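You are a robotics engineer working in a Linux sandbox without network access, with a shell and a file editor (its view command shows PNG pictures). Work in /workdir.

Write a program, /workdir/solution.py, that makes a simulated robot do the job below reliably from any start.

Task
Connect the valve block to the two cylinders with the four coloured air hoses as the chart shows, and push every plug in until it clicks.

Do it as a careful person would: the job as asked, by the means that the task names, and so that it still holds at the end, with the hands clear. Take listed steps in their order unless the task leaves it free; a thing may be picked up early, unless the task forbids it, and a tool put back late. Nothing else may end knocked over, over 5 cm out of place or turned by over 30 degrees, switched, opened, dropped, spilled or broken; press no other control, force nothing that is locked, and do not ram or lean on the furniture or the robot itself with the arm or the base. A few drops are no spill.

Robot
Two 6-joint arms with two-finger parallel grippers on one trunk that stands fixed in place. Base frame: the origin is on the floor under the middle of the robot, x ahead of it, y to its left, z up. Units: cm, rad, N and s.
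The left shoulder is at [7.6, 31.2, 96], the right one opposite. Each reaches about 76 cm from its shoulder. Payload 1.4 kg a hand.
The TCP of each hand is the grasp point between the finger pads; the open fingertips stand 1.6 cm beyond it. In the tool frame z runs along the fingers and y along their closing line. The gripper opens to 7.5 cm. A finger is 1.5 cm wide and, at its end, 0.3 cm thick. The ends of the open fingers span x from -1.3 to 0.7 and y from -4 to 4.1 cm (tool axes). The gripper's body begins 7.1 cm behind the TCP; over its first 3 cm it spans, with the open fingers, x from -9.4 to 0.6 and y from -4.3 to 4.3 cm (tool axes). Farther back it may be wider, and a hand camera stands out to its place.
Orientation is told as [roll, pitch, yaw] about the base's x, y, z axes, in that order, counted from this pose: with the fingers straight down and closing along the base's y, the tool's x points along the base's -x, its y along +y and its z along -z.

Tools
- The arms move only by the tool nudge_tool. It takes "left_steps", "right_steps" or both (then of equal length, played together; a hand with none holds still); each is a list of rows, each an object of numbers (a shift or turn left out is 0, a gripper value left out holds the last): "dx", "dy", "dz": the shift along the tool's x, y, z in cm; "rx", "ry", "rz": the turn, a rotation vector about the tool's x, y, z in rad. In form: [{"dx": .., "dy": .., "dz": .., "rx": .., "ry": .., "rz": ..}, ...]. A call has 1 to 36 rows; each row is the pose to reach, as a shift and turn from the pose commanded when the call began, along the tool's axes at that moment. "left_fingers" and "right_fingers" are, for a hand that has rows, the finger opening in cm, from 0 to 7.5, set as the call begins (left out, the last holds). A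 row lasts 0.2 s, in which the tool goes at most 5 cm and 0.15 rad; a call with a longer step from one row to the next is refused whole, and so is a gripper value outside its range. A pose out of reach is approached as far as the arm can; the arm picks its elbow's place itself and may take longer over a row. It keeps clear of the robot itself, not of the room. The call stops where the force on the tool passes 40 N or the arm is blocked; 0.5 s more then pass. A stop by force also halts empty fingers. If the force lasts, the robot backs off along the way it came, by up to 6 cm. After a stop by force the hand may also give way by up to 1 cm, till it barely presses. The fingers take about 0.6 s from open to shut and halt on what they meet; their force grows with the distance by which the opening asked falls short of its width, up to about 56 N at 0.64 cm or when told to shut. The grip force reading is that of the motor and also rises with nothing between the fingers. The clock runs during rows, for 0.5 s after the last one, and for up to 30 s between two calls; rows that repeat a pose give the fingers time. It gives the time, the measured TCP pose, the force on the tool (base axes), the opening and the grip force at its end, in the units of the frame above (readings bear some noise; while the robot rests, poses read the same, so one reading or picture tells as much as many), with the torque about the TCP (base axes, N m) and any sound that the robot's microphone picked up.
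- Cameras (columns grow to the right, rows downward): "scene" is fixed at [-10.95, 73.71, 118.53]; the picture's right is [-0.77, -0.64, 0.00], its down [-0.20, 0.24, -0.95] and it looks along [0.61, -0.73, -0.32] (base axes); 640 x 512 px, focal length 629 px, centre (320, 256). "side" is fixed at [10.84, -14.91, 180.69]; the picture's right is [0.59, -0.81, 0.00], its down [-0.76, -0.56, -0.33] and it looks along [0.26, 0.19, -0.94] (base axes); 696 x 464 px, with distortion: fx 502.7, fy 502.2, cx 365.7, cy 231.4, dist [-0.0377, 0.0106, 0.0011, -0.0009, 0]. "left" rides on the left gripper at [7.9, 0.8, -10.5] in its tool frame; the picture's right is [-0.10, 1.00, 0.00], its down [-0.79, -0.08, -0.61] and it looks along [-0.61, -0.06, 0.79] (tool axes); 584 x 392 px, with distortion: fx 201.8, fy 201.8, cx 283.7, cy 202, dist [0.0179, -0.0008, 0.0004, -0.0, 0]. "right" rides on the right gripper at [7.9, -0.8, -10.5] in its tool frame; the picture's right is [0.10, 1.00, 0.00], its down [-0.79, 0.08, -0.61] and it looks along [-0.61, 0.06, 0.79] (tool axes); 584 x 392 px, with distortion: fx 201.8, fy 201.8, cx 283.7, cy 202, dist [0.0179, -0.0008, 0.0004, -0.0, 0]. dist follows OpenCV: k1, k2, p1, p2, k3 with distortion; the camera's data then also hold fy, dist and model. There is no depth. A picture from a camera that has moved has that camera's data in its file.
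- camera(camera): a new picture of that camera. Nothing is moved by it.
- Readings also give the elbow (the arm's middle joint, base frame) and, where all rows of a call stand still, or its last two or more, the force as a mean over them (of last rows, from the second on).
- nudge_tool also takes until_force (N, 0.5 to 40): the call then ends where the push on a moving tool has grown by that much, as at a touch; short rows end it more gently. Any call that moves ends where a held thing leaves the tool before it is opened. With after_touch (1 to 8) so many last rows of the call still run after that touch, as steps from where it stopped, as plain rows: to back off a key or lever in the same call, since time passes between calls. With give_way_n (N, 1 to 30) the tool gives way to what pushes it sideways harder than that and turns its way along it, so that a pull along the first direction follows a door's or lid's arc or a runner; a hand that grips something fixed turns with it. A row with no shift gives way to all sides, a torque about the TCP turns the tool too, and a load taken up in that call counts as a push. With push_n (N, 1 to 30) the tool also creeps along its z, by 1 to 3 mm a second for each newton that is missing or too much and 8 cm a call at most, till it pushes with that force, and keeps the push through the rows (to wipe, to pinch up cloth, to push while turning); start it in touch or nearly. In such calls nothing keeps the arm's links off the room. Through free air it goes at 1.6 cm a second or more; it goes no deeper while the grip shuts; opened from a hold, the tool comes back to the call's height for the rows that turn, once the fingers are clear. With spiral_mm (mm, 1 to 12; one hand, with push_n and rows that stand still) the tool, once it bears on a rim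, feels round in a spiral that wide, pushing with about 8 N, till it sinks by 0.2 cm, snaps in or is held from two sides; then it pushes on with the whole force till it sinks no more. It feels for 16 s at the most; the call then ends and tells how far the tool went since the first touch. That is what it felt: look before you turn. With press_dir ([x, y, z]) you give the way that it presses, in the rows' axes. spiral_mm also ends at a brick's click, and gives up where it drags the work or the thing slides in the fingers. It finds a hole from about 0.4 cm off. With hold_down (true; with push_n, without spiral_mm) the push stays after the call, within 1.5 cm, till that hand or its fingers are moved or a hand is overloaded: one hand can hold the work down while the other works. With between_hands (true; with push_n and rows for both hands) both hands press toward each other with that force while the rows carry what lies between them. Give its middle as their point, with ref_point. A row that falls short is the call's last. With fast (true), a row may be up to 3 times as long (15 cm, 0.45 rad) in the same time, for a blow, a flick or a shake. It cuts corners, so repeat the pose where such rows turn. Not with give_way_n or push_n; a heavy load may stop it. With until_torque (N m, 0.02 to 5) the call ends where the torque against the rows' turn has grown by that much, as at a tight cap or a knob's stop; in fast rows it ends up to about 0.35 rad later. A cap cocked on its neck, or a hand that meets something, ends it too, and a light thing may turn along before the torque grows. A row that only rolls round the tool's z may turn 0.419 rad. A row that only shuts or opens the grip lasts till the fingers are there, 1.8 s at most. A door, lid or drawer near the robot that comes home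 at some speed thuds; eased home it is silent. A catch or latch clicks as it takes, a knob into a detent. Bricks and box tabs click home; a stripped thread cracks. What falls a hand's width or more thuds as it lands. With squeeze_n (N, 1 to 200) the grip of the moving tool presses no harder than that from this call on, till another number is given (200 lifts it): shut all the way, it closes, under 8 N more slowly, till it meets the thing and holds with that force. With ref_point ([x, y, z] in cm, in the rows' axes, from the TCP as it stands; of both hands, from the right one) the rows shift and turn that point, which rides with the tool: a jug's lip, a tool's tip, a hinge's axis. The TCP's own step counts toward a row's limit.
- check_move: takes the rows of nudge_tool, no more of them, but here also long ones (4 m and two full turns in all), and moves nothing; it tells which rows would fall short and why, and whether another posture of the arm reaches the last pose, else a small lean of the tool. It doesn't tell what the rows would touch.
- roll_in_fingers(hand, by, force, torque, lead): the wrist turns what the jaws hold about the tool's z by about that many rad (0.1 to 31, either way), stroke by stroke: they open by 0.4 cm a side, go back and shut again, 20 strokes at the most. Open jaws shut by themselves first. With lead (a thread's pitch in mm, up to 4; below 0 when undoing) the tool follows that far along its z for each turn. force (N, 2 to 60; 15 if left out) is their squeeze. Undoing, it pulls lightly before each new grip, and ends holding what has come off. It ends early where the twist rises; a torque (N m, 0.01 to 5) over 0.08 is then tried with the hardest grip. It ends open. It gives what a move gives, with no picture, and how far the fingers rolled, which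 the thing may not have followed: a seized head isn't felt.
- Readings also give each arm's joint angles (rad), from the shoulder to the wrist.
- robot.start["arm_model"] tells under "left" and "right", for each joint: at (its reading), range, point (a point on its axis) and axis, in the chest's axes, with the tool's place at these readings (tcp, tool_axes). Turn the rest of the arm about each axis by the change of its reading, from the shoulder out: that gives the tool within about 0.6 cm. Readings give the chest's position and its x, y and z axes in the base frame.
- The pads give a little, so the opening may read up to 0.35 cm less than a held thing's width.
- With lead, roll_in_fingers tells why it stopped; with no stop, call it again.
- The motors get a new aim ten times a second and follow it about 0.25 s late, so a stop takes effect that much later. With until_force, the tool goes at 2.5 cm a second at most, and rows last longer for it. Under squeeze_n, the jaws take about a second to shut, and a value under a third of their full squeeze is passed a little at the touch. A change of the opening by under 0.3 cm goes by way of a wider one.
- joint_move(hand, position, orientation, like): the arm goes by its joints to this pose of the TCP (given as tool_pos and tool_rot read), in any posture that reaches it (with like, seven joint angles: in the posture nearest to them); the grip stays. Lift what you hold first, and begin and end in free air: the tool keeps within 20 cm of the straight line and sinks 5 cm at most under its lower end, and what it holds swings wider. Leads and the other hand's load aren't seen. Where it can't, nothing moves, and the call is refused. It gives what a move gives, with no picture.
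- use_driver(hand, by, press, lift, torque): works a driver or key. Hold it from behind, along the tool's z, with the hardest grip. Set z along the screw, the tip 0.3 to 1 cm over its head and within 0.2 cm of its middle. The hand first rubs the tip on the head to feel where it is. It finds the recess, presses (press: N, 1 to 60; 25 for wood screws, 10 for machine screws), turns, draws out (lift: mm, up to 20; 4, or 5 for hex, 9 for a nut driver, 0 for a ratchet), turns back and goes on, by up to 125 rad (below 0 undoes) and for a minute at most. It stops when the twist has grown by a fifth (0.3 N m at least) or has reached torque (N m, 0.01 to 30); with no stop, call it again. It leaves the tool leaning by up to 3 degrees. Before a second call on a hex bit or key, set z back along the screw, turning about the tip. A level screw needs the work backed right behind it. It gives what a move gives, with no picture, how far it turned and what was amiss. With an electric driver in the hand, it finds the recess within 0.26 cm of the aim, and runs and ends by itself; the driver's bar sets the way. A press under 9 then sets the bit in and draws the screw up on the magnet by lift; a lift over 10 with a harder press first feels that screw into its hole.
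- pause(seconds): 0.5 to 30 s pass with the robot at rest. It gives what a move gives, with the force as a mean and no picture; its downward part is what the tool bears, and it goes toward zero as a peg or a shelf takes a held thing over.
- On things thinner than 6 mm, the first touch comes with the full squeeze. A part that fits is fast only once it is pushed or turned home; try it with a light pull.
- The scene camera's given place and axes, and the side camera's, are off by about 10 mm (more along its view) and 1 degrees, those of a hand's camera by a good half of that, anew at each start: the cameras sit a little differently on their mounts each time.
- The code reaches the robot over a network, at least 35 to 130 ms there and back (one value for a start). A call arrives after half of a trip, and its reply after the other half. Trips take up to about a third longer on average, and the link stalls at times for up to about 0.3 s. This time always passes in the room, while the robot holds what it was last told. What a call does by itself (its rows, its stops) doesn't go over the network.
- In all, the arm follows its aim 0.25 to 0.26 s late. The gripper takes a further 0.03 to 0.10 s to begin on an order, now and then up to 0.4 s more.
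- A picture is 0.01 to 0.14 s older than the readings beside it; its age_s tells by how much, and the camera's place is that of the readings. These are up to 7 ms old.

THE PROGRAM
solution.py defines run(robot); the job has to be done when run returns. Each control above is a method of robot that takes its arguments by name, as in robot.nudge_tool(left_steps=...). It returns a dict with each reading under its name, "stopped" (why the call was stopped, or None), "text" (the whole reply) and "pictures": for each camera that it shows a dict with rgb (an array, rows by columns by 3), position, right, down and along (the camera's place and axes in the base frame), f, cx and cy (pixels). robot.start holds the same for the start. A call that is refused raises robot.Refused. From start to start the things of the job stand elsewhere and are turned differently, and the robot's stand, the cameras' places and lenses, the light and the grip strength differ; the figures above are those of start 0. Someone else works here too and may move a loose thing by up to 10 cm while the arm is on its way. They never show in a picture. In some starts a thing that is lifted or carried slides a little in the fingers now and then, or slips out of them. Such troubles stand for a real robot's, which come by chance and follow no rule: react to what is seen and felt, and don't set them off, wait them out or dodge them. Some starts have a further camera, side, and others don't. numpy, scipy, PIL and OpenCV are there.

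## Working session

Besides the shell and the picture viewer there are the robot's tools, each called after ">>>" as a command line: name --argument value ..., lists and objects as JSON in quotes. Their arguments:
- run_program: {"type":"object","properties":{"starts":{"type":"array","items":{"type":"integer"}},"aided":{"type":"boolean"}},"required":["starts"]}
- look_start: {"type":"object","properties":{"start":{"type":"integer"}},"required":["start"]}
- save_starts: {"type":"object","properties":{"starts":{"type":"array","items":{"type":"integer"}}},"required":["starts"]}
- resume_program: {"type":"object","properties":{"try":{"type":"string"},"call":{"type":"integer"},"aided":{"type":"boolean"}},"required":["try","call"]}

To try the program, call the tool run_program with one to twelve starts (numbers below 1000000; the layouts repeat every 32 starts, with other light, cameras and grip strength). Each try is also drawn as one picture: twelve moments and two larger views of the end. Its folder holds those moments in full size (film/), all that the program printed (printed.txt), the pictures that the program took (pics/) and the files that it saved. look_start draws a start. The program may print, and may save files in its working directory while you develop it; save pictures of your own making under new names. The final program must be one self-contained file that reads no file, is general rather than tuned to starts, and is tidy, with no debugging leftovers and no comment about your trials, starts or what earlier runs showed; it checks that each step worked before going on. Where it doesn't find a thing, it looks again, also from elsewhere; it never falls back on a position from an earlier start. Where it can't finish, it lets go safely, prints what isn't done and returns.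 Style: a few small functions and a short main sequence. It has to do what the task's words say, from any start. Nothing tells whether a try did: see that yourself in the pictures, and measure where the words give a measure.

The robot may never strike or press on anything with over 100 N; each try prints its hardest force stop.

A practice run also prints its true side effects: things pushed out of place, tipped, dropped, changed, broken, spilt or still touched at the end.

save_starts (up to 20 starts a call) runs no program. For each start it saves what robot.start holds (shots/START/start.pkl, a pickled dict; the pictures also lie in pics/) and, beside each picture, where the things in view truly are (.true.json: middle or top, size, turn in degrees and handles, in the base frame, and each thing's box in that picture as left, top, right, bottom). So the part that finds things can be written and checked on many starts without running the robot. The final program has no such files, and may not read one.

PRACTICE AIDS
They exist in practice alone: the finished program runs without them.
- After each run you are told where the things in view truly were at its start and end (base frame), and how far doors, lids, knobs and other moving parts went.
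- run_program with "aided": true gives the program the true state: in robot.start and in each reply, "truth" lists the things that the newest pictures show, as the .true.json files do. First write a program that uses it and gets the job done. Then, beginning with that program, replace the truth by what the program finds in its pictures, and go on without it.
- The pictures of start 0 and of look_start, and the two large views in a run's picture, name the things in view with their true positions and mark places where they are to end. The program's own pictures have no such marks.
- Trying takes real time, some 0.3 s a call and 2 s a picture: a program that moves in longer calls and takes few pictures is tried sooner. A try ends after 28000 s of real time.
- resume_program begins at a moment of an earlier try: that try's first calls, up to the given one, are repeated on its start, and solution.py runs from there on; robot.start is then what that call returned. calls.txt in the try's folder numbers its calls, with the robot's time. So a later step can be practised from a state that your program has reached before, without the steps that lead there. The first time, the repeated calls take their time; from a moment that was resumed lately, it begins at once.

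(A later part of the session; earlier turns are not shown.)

>>> run_program --starts '[146,147,148,149,150,152,156,151,157,144,145,162]'

```text
start 146: the program ran to its end; ended at 632 s after 371 calls; force stops 0; side effects: none; picture: runs/039_start146/film.png
truly, at the start (base frame, cm): red air hose middle [41.0, -41.0, 74.4]; red plug middle [53.2, -40.8, 74.9], turned -13.0 degrees; red plug middle [51.8, -46.9, 74.9], turned -13.0 degrees; yellow air hose middle [47.3, 27.2, 74.4]; yellow plug middle [59.6, 27.6, 74.9], turned -12.0 degrees; yellow plug middle [58.2, 21.6, 74.9], turned -10.0 degrees; blue air hose middle [31.8, -17.7, 74.4]; blue plug middle [43.2, -13.2, 74.9], turned 7.0 degrees; blue plug middle [43.9, -19.4, 74.9], turned 7.0 degrees; green air hose middle [59.1, 35.4, 74.4]; green plug middle [70.1, 40.9, 74.9], turned 12.0 degrees; green plug middle [71.4, 34.8, 74.9], turned 13.0 degrees
truly, at the end (base frame, cm): red air hose middle [35.2, 7.8, 76.7]; red plug middle [46.9, 11.2, 78.5], turned 42.0 degrees; red plug middle [46.9, 4.3, 78.5], turned -32.0 degrees; yellow air hose middle [36.3, -10.4, 76.4]; yellow plug middle [46.9, 0.1, 78.5], turned 22.0 degrees; yellow plug middle [46.9, -20.8, 78.5], turned 65.0 degrees; blue air hose middle [36.1, 6.4, 76.6]; blue plug middle [46.9, 16.8, 78.5], turned 41.0 degrees; blue plug middle [46.7, -4.1, 78.5], turned -71.0 degrees; green air hose middle [35.2, -11.8, 76.5]; green plug middle [46.9, -8.3, 78.5], turned 25.0 degrees; green plug middle [46.9, -15.2, 78.5], turned 109.0 degrees
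All eight plugs clicked home.
real 760 cpu 64

start 147: the program ran to its end; ended at 496 s after 296 calls; force stops 0; side effects: none; picture: runs/039_start147/film.png
truly, at the start (base frame, cm): red air hose middle [46.4, -35.3, 74.4]; red plug middle [58.4, -37.9, 74.9], turned -26.0 degrees; red plug middle [55.6, -43.4, 74.9], turned -26.0 degrees; yellow air hose middle [39.6, 34.2, 74.4]; yellow plug middle [50.9, 29.5, 74.9], turned -37.0 degrees; yellow plug middle [47.1, 24.6, 74.9], turned -35.0 degrees; blue air hose middle [49.4, -20.0, 74.4]; blue plug middle [61.7, -22.1, 74.9], turned -17.0 degrees; blue plug middle [58.8, -27.6, 74.9], turned -25.0 degrees; green air hose middle [39.6, 47.9, 74.4]; green plug middle [51.7, 46.2, 74.9], turned -23.0 degrees; green plug middle [49.3, 40.5, 74.9], turned -22.0 degrees
truly, at the end (base frame, cm): red air hose middle [40.2, 12.7, 76.8]; red plug middle [51.9, 16.2, 78.5], turned 91.0 degrees; red plug middle [51.9, 9.3, 78.5], turned 2.0 degrees; yellow air hose middle [41.3, -5.3, 76.4]; yellow plug middle [51.9, 5.1, 78.5], turned -71.0 degrees; yellow plug middle [51.9, -15.8, 78.5], turned 74.0 degrees; blue air hose middle [41.3, 11.0, 76.8]; blue plug middle [51.9, 21.8, 78.5], turned -88.0 degrees; blue plug middle [51.9, 0.9, 78.5], turned 80.0 degrees; green air hose middle [40.2, -6.8, 76.5]; green plug middle [51.9, -3.3, 78.5], turned -50.0 degrees; green plug middle [51.9, -10.2, 78.5], turned 144.0 degrees
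All eight plugs clicked home.
real 587 cpu 53

start 148: the program ran to its end; ended at 473 s after 296 calls; force stops 0; side effects: none; picture: runs/039_start148/film.png
truly, at the start (base frame, cm): red air hose middle [44.3, -37.5, 74.4]; red plug middle [56.0, -33.8, 74.9], turned 4.0 degrees; red plug middle [56.3, -40.0, 74.9], turned 4.0 degrees; yellow air hose middle [36.7, 18.8, 74.4]; yellow plug middle [48.0, 23.7, 74.9], turned 10.0 degrees; yellow plug middle [48.9, 17.5, 74.9], turned 10.0 degrees; blue air hose middle [35.9, -20.1, 74.4]; blue plug middle [47.0, -14.9, 74.9], turned 12.0 degrees; blue plug middle [48.1, -21.0, 74.9], turned 7.0 degrees; green air hose middle [55.0, 32.8, 74.4]; green plug middle [64.7, 40.3, 74.9], turned 23.0 degrees; green plug middle [67.2, 34.6, 74.9], turned 24.0 degrees
truly, at the end (base frame, cm): red air hose middle [40.2, 12.7, 76.7]; red plug middle [51.9, 16.2, 78.5], turned 117.0 degrees; red plug middle [51.9, 9.3, 78.5], turned 13.0 degrees; yellow air hose middle [41.3, -5.3, 76.4]; yellow plug middle [51.9, 5.1, 78.5], turned 57.0 degrees; yellow plug middle [51.9, -15.8, 78.5], turned -54.0 degrees; blue air hose middle [41.2, 11.3, 76.7]; blue plug middle [51.9, 21.8, 78.5], turned -88.0 degrees; blue plug middle [51.9, 0.9, 78.5], turned 57.0 degrees; green air hose middle [40.2, -6.7, 76.5]; green plug middle [51.9, -3.3, 78.5], turned -26.0 degrees; green plug middle [51.9, -10.2, 78.5], turned 108.0 degrees
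All eight plugs clicked home.
real 584 cpu 56

start 149: the program ran to its end; ended at 517 s after 312 calls; force stops 0; side effects: none; picture: runs/039_start149/film.png
truly, at the start (base frame, cm): red air hose middle [50.4, -44.8, 74.4]; red plug middle [62.6, -46.4, 74.9], turned -22.0 degrees; red plug middle [60.2, -52.2, 74.9], turned -22.0 degrees; yellow air hose middle [45.1, 22.0, 74.6]; yellow plug middle [57.2, 23.8, 74.9], turned 175.0 degrees; yellow plug middle [56.7, 17.9, 74.9], turned 52.0 degrees; blue air hose middle [32.1, -22.3, 74.4]; blue plug middle [44.1, -25.2, 74.9], turned -29.0 degrees; blue plug middle [41.1, -30.7, 74.9], turned -26.0 degrees; green air hose middle [53.7, 24.2, 74.4]; green plug middle [63.5, 31.3, 74.9], turned 5.0 degrees; green plug middle [66.0, 25.6, 74.9], turned 15.0 degrees
truly, at the end (base frame, cm): red air hose middle [35.2, 2.7, 76.7]; red plug middle [46.9, 6.2, 78.5], turned -106.0 degrees; red plug middle [46.9, -0.7, 78.5], turned -1.0 degrees; yellow air hose middle [36.3, -15.2, 76.4]; yellow plug middle [46.9, -4.9, 78.5], turned -56.0 degrees; yellow plug middle [46.8, -25.7, 78.5], turned 84.0 degrees; blue air hose middle [36.2, 1.3, 76.7]; blue plug middle [46.9, 11.8, 78.5], turned -84.0 degrees; blue plug middle [46.9, -9.1, 78.5], turned 6.0 degrees; green air hose middle [35.2, -16.7, 76.5]; green plug middle [46.9, -13.3, 78.5], turned 13.0 degrees; green plug middle [46.9, -20.2, 78.5], turned 0.0 degrees
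All eight plugs clicked home.
real 641 cpu 59

start 150: the program ran to its end; ended at 460 s after 274 calls; force stops 0; side effects: none; picture: runs/039_start150/film.png
truly, at the start (base frame, cm): red air hose middle [54.1, -28.9, 74.4]; red plug middle [66.0, -26.0, 74.9], turned 0.0 degrees; red plug middle [66.0, -32.2, 74.9], turned -1.0 degrees; yellow air hose middle [44.1, 33.0, 74.4]; yellow plug middle [56.2, 31.2, 74.9], turned -23.0 degrees; yellow plug middle [53.7, 25.5, 74.9], turned -21.0 degrees; blue air hose middle [47.9, -28.4, 74.6]; blue plug middle [55.9, -19.4, 74.9], turned -39.0 degrees; blue plug middle [58.5, -22.8, 74.9], turned -118.0 degrees; green air hose middle [57.6, 40.4, 74.4]; green plug middle [69.8, 39.1, 74.9], turned -21.0 degrees; green plug middle [67.6, 33.3, 74.9], turned -20.0 degrees
truly, at the end (base frame, cm): red air hose middle [35.2, 12.7, 76.8]; red plug middle [46.9, 16.2, 78.5], turned -119.0 degrees; red plug middle [46.9, 9.3, 78.5], turned 15.0 degrees; yellow air hose middle [36.3, -5.3, 76.4]; yellow plug middle [46.9, 5.1, 78.5], turned -62.0 degrees; yellow plug middle [46.9, -15.8, 78.5], turned -80.0 degrees; blue air hose middle [36.2, 11.3, 76.7]; blue plug middle [46.9, 21.8, 78.5], turned 70.0 degrees; blue plug middle [46.9, 0.9, 78.5], turned -80.0 degrees; green air hose middle [35.2, -6.8, 76.5]; green plug middle [46.9, -3.3, 78.5], turned -53.0 degrees; green plug middle [46.9, -10.2, 78.5], turned 90.0 degrees
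All eight plugs clicked home.
real 544 cpu 56

start 152: the program ran to its end; ended at 518 s after 327 calls; force stops 0; side effects: none; picture: runs/039_start152/film.png
truly, at the start (base frame, cm): red air hose middle [52.4, -40.8, 74.4]; red plug middle [64.6, -40.2, 74.9], turned -11.0 degrees; red plug middle [63.4, -46.3, 74.9], turned -11.0 degrees; yellow air hose middle [32.9, 12.1, 74.4]; yellow plug middle [44.2, 17.1, 74.9], turned 9.0 degrees; yellow plug middle [45.2, 11.0, 74.9], turned 12.0 degrees; blue air hose middle [33.0, -31.0, 74.4]; blue plug middle [43.7, -24.9, 74.9], turned 14.0 degrees; blue plug middle [45.3, -30.9, 74.9], turned 17.0 degrees; green air hose middle [43.4, 39.5, 74.4]; green plug middle [55.7, 39.9, 74.9], turned -13.0 degrees; green plug middle [54.4, 33.9, 74.9], turned -11.0 degrees
truly, at the end (base frame, cm): red air hose middle [35.2, 7.7, 76.8]; red plug middle [46.9, 11.2, 78.5], turned -108.0 degrees; red plug middle [46.9, 4.3, 78.5], turned -9.0 degrees; yellow air hose middle [36.3, -10.3, 76.3]; yellow plug middle [46.9, 0.1, 78.5], turned -18.0 degrees; yellow plug middle [46.9, -20.8, 78.5], turned -22.0 degrees; blue air hose middle [36.2, 6.4, 76.7]; blue plug middle [46.9, 16.8, 78.5], turned -78.0 degrees; blue plug middle [46.9, -4.1, 78.5], turned 55.0 degrees; green air hose middle [35.2, -11.7, 76.4]; green plug middle [46.9, -8.3, 78.5], turned 14.0 degrees; green plug middle [46.9, -15.2, 78.5], turned -8.0 degrees
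All eight plugs clicked home.
real 645 cpu 54

start 156: the program ran to its end; ended at 498 s after 293 calls; force stops 0; side effects: none; picture: runs/039_start156/film.png
truly, at the start (base frame, cm): red air hose middle [56.6, -42.1, 74.4]; red plug middle [68.4, -38.6, 74.9], turned 2.0 degrees; red plug middle [68.6, -44.8, 74.9], turned 2.0 degrees; yellow air hose middle [45.7, 29.0, 74.4]; yellow plug middle [57.7, 26.4, 74.9], turned -27.0 degrees; yellow plug middle [54.9, 20.8, 74.9], turned -24.0 degrees; blue air hose middle [33.1, -15.5, 74.4]; blue plug middle [45.3, -15.3, 74.9], turned -16.0 degrees; blue plug middle [43.9, -21.4, 74.9], turned -12.0 degrees; green air hose middle [33.0, 37.3, 74.4]; green plug middle [43.9, 43.2, 74.9], turned 14.0 degrees; green plug middle [45.3, 37.1, 74.9], turned 15.0 degrees
truly, at the end (base frame, cm): red air hose middle [35.2, 7.7, 76.6]; red plug middle [46.9, 11.2, 78.5], turned -52.0 degrees; red plug middle [46.9, 4.3, 78.4], turned 52.0 degrees; yellow air hose middle [36.3, -10.4, 76.4]; yellow plug middle [46.9, 0.1, 78.5], turned 20.0 degrees; yellow plug middle [46.9, -20.8, 78.5], turned 73.0 degrees; blue air hose middle [36.3, 6.3, 76.7]; blue plug middle [46.9, 16.8, 78.5], turned -88.0 degrees; blue plug middle [46.9, -4.1, 78.5], turned 75.0 degrees; green air hose middle [35.2, -11.7, 76.5]; green plug middle [46.9, -8.3, 78.5], turned 34.0 degrees; green plug middle [46.9, -15.2, 78.5], turned 36.0 degrees
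All eight plugs clicked home.
real 582 cpu 57

start 151: the program ran to its end; ended at 677 s after 387 calls; force stops 1, the hardest at 40 N; side effects: none; picture: runs/039_start151/film.png
truly, at the start (base frame, cm): red air hose middle [55.3, -39.1, 74.8]; red plug middle [67.4, -35.8, 74.9], turned 21.0 degrees; red plug middle [66.9, -41.9, 74.9], turned 17.0 degrees; yellow air hose middle [55.0, 19.4, 74.9]; yellow plug middle [60.9, 16.7, 74.9], turned -168.0 degrees; yellow plug middle [62.1, 10.7, 74.9], turned 9.0 degrees; blue air hose middle [46.4, -36.6, 74.4]; blue plug middle [55.9, -28.8, 74.9], turned 23.0 degrees; blue plug middle [58.4, -34.4, 74.9], turned 26.0 degrees; green air hose middle [37.9, 46.8, 74.4]; green plug middle [49.9, 44.2, 74.9], turned -27.0 degrees; green plug middle [47.1, 38.7, 74.9], turned -25.0 degrees
truly, at the end (base frame, cm): red air hose middle [35.2, 6.7, 77.4]; red plug middle [46.9, 11.2, 78.5], turned -92.0 degrees; red plug middle [46.9, 4.3, 78.5], turned 8.0 degrees; yellow air hose middle [37.4, -8.2, 76.7]; yellow plug middle [46.9, 0.0, 78.5], turned -66.0 degrees; yellow plug middle [46.9, -20.8, 78.5], turned -26.0 degrees; blue air hose middle [36.2, 6.2, 77.0]; blue plug middle [46.9, 16.8, 78.5], turned 78.0 degrees; blue plug middle [46.9, -4.1, 78.5], turned 80.0 degrees; green air hose middle [35.2, -11.8, 76.6]; green plug middle [46.9, -8.3, 78.5], turned 23.0 degrees; green plug middle [46.9, -15.2, 78.5], turned -89.0 degrees
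All eight plugs clicked home.
real 750 cpu 88

start 157: the program ran to its end; ended at 458 s after 275 calls; force stops 0; side effects: none; picture: runs/039_start157/film.png
truly, at the start (base frame, cm): red air hose middle [35.1, -33.8, 74.9]; red plug middle [46.9, -31.3, 74.9], turned 177.0 degrees; red plug middle [47.1, -36.1, 74.9], turned -179.0 degrees; yellow air hose middle [47.2, 20.9, 74.4]; yellow plug middle [56.3, 27.1, 74.9], turned 42.0 degrees; yellow plug middle [59.9, 22.1, 74.9], turned -8.0 degrees; blue air hose middle [42.1, -31.9, 74.4]; blue plug middle [52.3, -25.5, 74.9], turned 0.0 degrees; blue plug middle [54.9, -32.3, 74.9], turned -3.0 degrees; green air hose middle [58.7, 33.1, 74.4]; green plug middle [70.9, 34.3, 74.9], turned -10.0 degrees; green plug middle [69.9, 28.2, 74.9], turned -8.0 degrees
truly, at the end (base frame, cm): red air hose middle [35.2, 7.8, 76.7]; red plug middle [46.9, 11.2, 78.5], turned -115.0 degrees; red plug middle [46.9, 4.3, 78.5], turned 92.0 degrees; yellow air hose middle [36.7, -9.1, 76.4]; yellow plug middle [46.9, 0.1, 78.5], turned 30.0 degrees; yellow plug middle [46.9, -20.8, 78.5], turned 71.0 degrees; blue air hose middle [36.2, 6.4, 76.7]; blue plug middle [46.9, 16.8, 78.5], turned -54.0 degrees; blue plug middle [46.9, -4.1, 78.5], turned 73.0 degrees; green air hose middle [35.2, -11.8, 76.6]; green plug middle [46.9, -8.3, 78.5], turned -93.0 degrees; green plug middle [46.9, -15.2, 78.5], turned -111.0 degrees
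All eight plugs clicked home.
real 554 cpu 54

start 144: the program ran to its end; ended at 725 s after 409 calls; force stops 0; side effects: none; picture: runs/039_start144/film.png
truly, at the start (base frame, cm): red air hose middle [48.3, -34.4, 74.8]; red plug middle [59.0, -38.0, 75.2], turned 171.0 degrees; red plug middle [56.3, -42.9, 74.9], turned -133.0 degrees; yellow air hose middle [41.3, 22.2, 74.4]; yellow plug middle [51.9, 28.3, 74.9], turned 15.0 degrees; yellow plug middle [53.5, 22.3, 74.9], turned 18.0 degrees; blue air hose middle [45.7, -35.3, 74.9]; blue plug middle [54.6, -26.8, 74.9], turned -159.0 degrees; blue plug middle [57.3, -31.7, 74.9], turned -149.0 degrees; green air hose middle [32.2, 41.4, 74.4]; green plug middle [44.5, 42.3, 74.9], turned -10.0 degrees; green plug middle [43.3, 36.2, 74.9], turned -10.0 degrees
truly, at the end (base frame, cm): red air hose middle [35.2, 7.8, 77.1]; red plug middle [46.9, 4.3, 78.5], turned -129.0 degrees; red plug middle [46.9, 11.2, 78.4], turned 149.0 degrees; yellow air hose middle [36.3, -10.4, 76.3]; yellow plug middle [46.9, 0.1, 78.5], turned 5.0 degrees; yellow plug middle [46.9, -20.8, 78.5], turned -50.0 degrees; blue air hose middle [36.2, 6.3, 76.9]; blue plug middle [46.9, 16.8, 78.5], turned -72.0 degrees; blue plug middle [46.9, -4.1, 78.5], turned 26.0 degrees; green air hose middle [35.2, -11.7, 76.4]; green plug middle [46.9, -8.3, 78.5], turned 10.0 degrees; green plug middle [46.9, -15.2, 78.5], turned 28.0 degrees
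All eight plugs clicked home.
real 836 cpu 100

start 145: the program ran to its end; ended at 471 s after 283 calls; force stops 0; side effects: none; picture: runs/039_start145/film.png
truly, at the start (base frame, cm): red air hose middle [42.5, -46.4, 74.4]; red plug middle [54.5, -46.2, 74.9], turned -21.0 degrees; red plug middle [53.6, -51.9, 74.9], turned -14.0 degrees; yellow air hose middle [40.0, 18.0, 74.4]; yellow plug middle [51.0, 23.5, 74.9], turned 12.0 degrees; yellow plug middle [52.3, 17.4, 74.9], turned 14.0 degrees; blue air hose middle [40.2, -33.3, 74.6]; blue plug middle [51.5, -32.1, 75.1], turned -166.0 degrees; blue plug middle [51.1, -37.2, 74.9], turned 179.0 degrees; green air hose middle [44.5, 37.9, 74.4]; green plug middle [56.8, 39.2, 74.9], turned -9.0 degrees; green plug middle [55.8, 33.0, 74.9], turned -7.0 degrees
truly, at the end (base frame, cm): red air hose middle [35.2, 2.7, 76.8]; red plug middle [46.9, 6.2, 78.5], turned -92.0 degrees; red plug middle [46.9, -0.7, 78.5], turned -16.0 degrees; yellow air hose middle [36.3, -15.4, 76.5]; yellow plug middle [46.9, -4.9, 78.5], turned 22.0 degrees; yellow plug middle [46.9, -25.8, 78.5], turned -22.0 degrees; blue air hose middle [36.3, 1.4, 76.8]; blue plug middle [46.9, -9.1, 78.5], turned -170.0 degrees; blue plug middle [46.9, 11.8, 78.5], turned -90.0 degrees; green air hose middle [35.2, -16.8, 76.5]; green plug middle [46.9, -13.3, 78.5], turned -25.0 degrees; green plug middle [46.9, -20.2, 78.5], turned 101.0 degrees
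All eight plugs clicked home.
real 579 cpu 64

start 162: the program ran to its end; ended at 533 s after 336 calls; force stops 0; side effects: none; picture: runs/039_start162/film.png
truly, at the start (base frame, cm): red air hose middle [47.3, -43.6, 74.4]; red plug middle [58.6, -38.9, 74.9], turned 8.0 degrees; red plug middle [59.5, -45.1, 74.9], turned 8.0 degrees; yellow air hose middle [55.4, 20.6, 78.3]; yellow plug middle [64.1, 27.3, 74.9], turned 17.0 degrees; yellow plug middle [66.4, 21.5, 74.9], turned -36.0 degrees; blue air hose middle [34.9, -37.2, 74.4]; blue plug middle [43.5, -28.4, 74.9], turned 30.0 degrees; blue plug middle [46.7, -33.7, 74.9], turned 33.0 degrees; green air hose middle [36.6, 30.9, 74.4]; green plug middle [48.8, 32.6, 74.9], turned -7.0 degrees; green plug middle [48.1, 26.4, 74.9], turned -5.0 degrees
truly, at the end (base frame, cm): red air hose middle [35.1, 7.8, 77.0]; red plug middle [46.9, 11.2, 78.5], turned 108.0 degrees; red plug middle [46.9, 4.3, 78.5], turned 57.0 degrees; yellow air hose middle [36.1, -10.5, 77.3]; yellow plug middle [46.9, 0.1, 78.5], turned -37.0 degrees; yellow plug middle [46.9, -20.8, 78.5], turned 87.0 degrees; blue air hose middle [36.2, 6.2, 77.0]; blue plug middle [46.9, 16.8, 78.5], turned -89.0 degrees; blue plug middle [46.9, -4.1, 78.5], turned 68.0 degrees; green air hose middle [35.1, -11.5, 77.6]; green plug middle [46.9, -8.3, 78.5], turned -3.0 degrees; green plug middle [46.9, -15.2, 78.5], turned 43.0 degrees
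All eight plugs clicked home.
real 671 cpu 65
```

```bash
cd /workdir; cat dev/build.sh; cat dev/chk.sh; dev/chk.sh 39 2>&1 | head -150
```

```text
#!/bin/bash
cd /workdir/dev/src; cat 1_base.py 2_plug.py 3_arm.py 4_job.py > ../main.py
if [ "$1" = final ]; then cp ../main.py /workdir/solution.py; else cat ../main.py 9_trace.py > /workdir/solution.py; fi
python3 -m py_compile /workdir/solution.py
#!/bin/bash
cd /workdir; r=$(printf %03d $1)
grep "!!\|~~\|take.*-> False\|MISHAP\|plug_in.*False\|depth_seen.*-> -[i1-9]" runs/$r*/trace.txt | grep -v "None snap" | sed "s/runs.${r}_start//; s/.trace.txt//; s/; the comm.*one//; s/turn False at//" | cut -c1-${2:-140}
144:149   240    !! ['swing'] stopped in row 8 (right hand): the held thing left the tool
144:149   240 MISHAP in bring_to_port
144:184   300    ~~ bent ['take'] right 3.6 row 0/17 [39.  7. 91.] end [ 0.  0.  0. -0. -0. -0.]
144:243   418  plug_in  red right 1 -> False 
151: 60    88    ~~ bent ['take'] left 2.4 row 10/13 [58. 20. 87.] end [-0. -0.  0. -0. -0. -0.]
151: 61    93    !! ['take'] stopped in row 14 (left hand): the force on the tool passed its limit at 40 N (the readings are from after the 
151: 66   107  take  yellow Plan(left <12.3 17.4 0.90 y-66 p0> lean 0.30  -5.4,0.0 None) -> False 
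151: 74   125  take  yellow Plan(left <15.0 18.4 0.90 y-36 p0> lean 0.55  -4.2,0.0 None) -> False 
151: 82   141  take  yellow Plan(left <15.1 18.3 0.90 y-36 p0> lean 0.55  -4.4,0.0 None) -> False 
152:109   160    !! ['swing'] stopped in row 11 (right hand): the held thing left the tool thud
152:109   160 MISHAP in bring_to_port
162: 49    66    !! ['swing'] stopped in row 8 (left hand): the held thing left the tool
162: 49    66 MISHAP in lay_down
162: 57    78  take  yellow Plan(left <15.6 30.3 1.14 y26 p-0> lean 0.45  -0.4,0.0 None) -> False 
162:185   285  plug_in  blue left A -> False 
```

```bash
cd /workdir; sed -n 45,95p runs/039_start151/trace.txt | cut -c1-260; ls runs/039_start151 runs/039_start151/film | head -40
```

```text
 66   107  take  yellow Plan(left <12.3 17.4 0.90 y-66 p0> lean 0.30 turn False at -5.4,0.0 None) -> False 
 68   110    free_plugs  pic25/16 yellow -> [<15.2 22.9 0.97 y30 p-3> <14.7 13.9 1.25 y173 p19>] 
 68   110   study  yellow -> [pic25/16 [<15.2 22.9 0.97 y30 p-3> <14.7 13.9 1.25 y173 p19>]] 
 68   110  locate  yellow -> [pic25/16 [<15.2 22.9 0.97 y30 p-3> <14.7 13.9 1.25 y173 p19>]] 
 68   110   crowding pic25/16 <15.2 22.9 0.97 y30 p-3> -> 0.00 
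 68   110   crowding pic25/16 <15.2 22.9 0.97 y30 p-3> -> 0.00 
 68   110   crowding pic25/16 <14.7 13.9 1.25 y173 p19> -> 0.00 
 68   110   crowding pic25/16 <15.2 22.9 0.97 y30 p-3> -> 0.00 
 68   110   crowding pic25/16 <15.2 22.9 0.97 y30 p-3> -> 0.00 
 68   110   crowding pic25/16 <14.7 13.9 1.25 y173 p19> -> 0.00 
 68   110  plan_step  yellow [<15.2 22.9 0.97 y30 p-3> <14.7 13.9 1.25 y173 p19>] 2 -> Plan(left <15.0 18.4 0.90 y-36 p0> lean 0.55 turn False at -4.2,0.0 None) 
 74   125   let_go left -> None 
 74   125  take  yellow Plan(left <15.0 18.4 0.90 y-36 p0> lean 0.55 turn False at -4.2,0.0 None) -> False 
 76   127    free_plugs  pic26/14 yellow -> [<15.1 23.4 0.95 y35 p-3> <14.7 13.9 1.19 y175 p16>] 
 76   127   study  yellow -> [pic26/14 [<15.1 23.4 0.95 y35 p-3> <14.7 13.9 1.19 y175 p16>]] 
 76   127  locate  yellow -> [pic26/14 [<15.1 23.4 0.95 y35 p-3> <14.7 13.9 1.19 y175 p16>]] 
 76   127  plan_step  yellow [<15.1 23.4 0.95 y35 p-3> <14.7 13.9 1.19 y175 p16>] 3 -> Plan(left <15.1 18.3 0.90 y-36 p0> lean 0.55 turn False at -4.4,0.0 None) 
 82   141   let_go left -> None 
 82   141  take  yellow Plan(left <15.1 18.3 0.90 y-36 p0> lean 0.55 turn False at -4.4,0.0 None) -> False 
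 84   144    free_plugs  pic27/14 yellow -> [<15.2 23.6 0.95 y36 p-3> <14.5 13.9 1.23 y173 p19>] 
 84   144   study  yellow -> [pic27/14 [<15.2 23.6 0.95 y36 p-3> <14.5 13.9 1.23 y173 p19>]] 
 84   144  locate  yellow -> [pic27/14 [<15.2 23.6 0.95 y36 p-3> <14.5 13.9 1.23 y173 p19>]] 
 84   144   crowding pic27/14 <15.2 23.6 0.95 y36 p-3> -> 0.00 
 84   144   crowding pic27/14 <15.2 23.6 0.95 y36 p-3> -> 0.00 
 84   144   crowding pic27/14 <14.5 13.9 1.23 y173 p19> -> 0.00 
 84   144   crowding pic27/14 <15.2 23.6 0.95 y36 p-3> -> 0.00 
 84   144   crowding pic27/14 <15.2 23.6 0.95 y36 p-3> -> 0.00 
 84   144   crowding pic27/14 <14.5 13.9 1.23 y173 p19> -> 0.00 
 84   144  plan_step  yellow [<15.2 23.6 0.95 y36 p-3> <14.5 13.9 1.23 y173 p19>] 4 -> Plan(left <11.5 18.1 0.90 y-72 p0> lean 0.45 turn False at -5.4,0.0 None) 
 88   155  take  yellow Plan(left <11.5 18.1 0.90 y-72 p0> lean 0.45 turn False at -5.4,0.0 None) -> True 
 89   159  draw_out  Plan(left <11.5 18.1 0.90 y-72 p0> lean 0.45 turn False at -5.4,0.0 None) -> None 
 89   159   rest_place  yellow left <-5.4 0.0 0.50 y180 p-26> None -> <-4.0 31.0 1.10 y0 p0> 
 93   173   swing left <-9.4 31.0 6.00 y180 p-26> 31.00 -> None 
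 94   174  lay_down  yellow left <-5.4 0.0 0.50 y180 p-26> None -> None 
 96   178  let_go left 4.80 -> None 
 98   179    free_plugs  pic28/15 yellow -> [<-1.5 34.6 1.31 y102 p-0> <-6.5 35.4 1.39 y97 p1>] 
 98   179   study  yellow -> [pic28/15 [<-1.5 34.6 1.31 y102 p-0> <-6.5 35.4 1.39 y97 p1>]] 
 98   179  locate  yellow -> [pic28/15 [<-1.5 34.6 1.31 y102 p-0> <-6.5 35.4 1.39 y97 p1>]] 
 98   179   crowding pic28/15 <-6.5 35.4 1.39 y97 p1> -> 0.00 
 98   179  plan_step  yellow [<-1.5 34.6 1.31 y102 p-0> <-6.5 35.4 1.39 y97 p1>] 5 -> Plan(left <-6.5 35.4 1.39 y97 p1> lean 0.65 turn False at -0.5,0.0 2) 
100   185   refind pic29/0 yellow <-6.5 35.4 1.39 y97 p1> 1 -> <-6.5 35.4 1.00 y96 p1> 
102   186   refind pic30/0 yellow <-6.5 35.4 1.00 y96 p1> 1 -> <-6.4 35.4 1.10 y96 p1> 
104   188   refind pic31/0 yellow <-6.4 35.4 1.10 y96 p0> 0 -> <-6.4 35.1 1.17 y96 p0> 
108   192   measure_held left yellow True -> pic32/0 held [ 0.97 -0.03 -0.74] pitch -0.2 w 1.9
108   192  take  yellow Plan(left <-6.5 35.4 1.39 y97 p1> lean 0.65 turn False at -0.5,0.0 2) -> True 
109   194  draw_out  Plan(left <-6.5 35.4 1.39 y97 p1> lean 0.65 turn False at -0.5,0.0 2) -> None 
113   210   swing left <-8.9 2.1 12.00 y-180 p-37> -1.40 -> None 
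114   210   free_plugs  pic33/20 yellow -> [<-8.7 -0.7 0.99 y5 p1> <3.1 26.9 3.26 y166 p12>] 
119   234   swing left <-8.9 2.1 12.00 y-180 p-37> -3.40 -> None 
120   234   free_plugs  pic34/20 yellow -> [<-9.1 -1.6 0.99 y-0 p1> <-0.1 6.6 4.82 y129 p16>] 
121   244  bring_to_port  yellow left 2 -> True 
runs/039_start151:
calls.txt
film
film.png
log.pkl
pics
printed.txt
solution.py
trace.txt

runs/039_start151/film:
00_0s.png
01_21s.png
02_49s.png
03_87s.png
04_118s.png
05_149s.png
06_189s.png
07_259s.png
08_320s.png
09_446s.png
10_554s.png
11_677s.png
```

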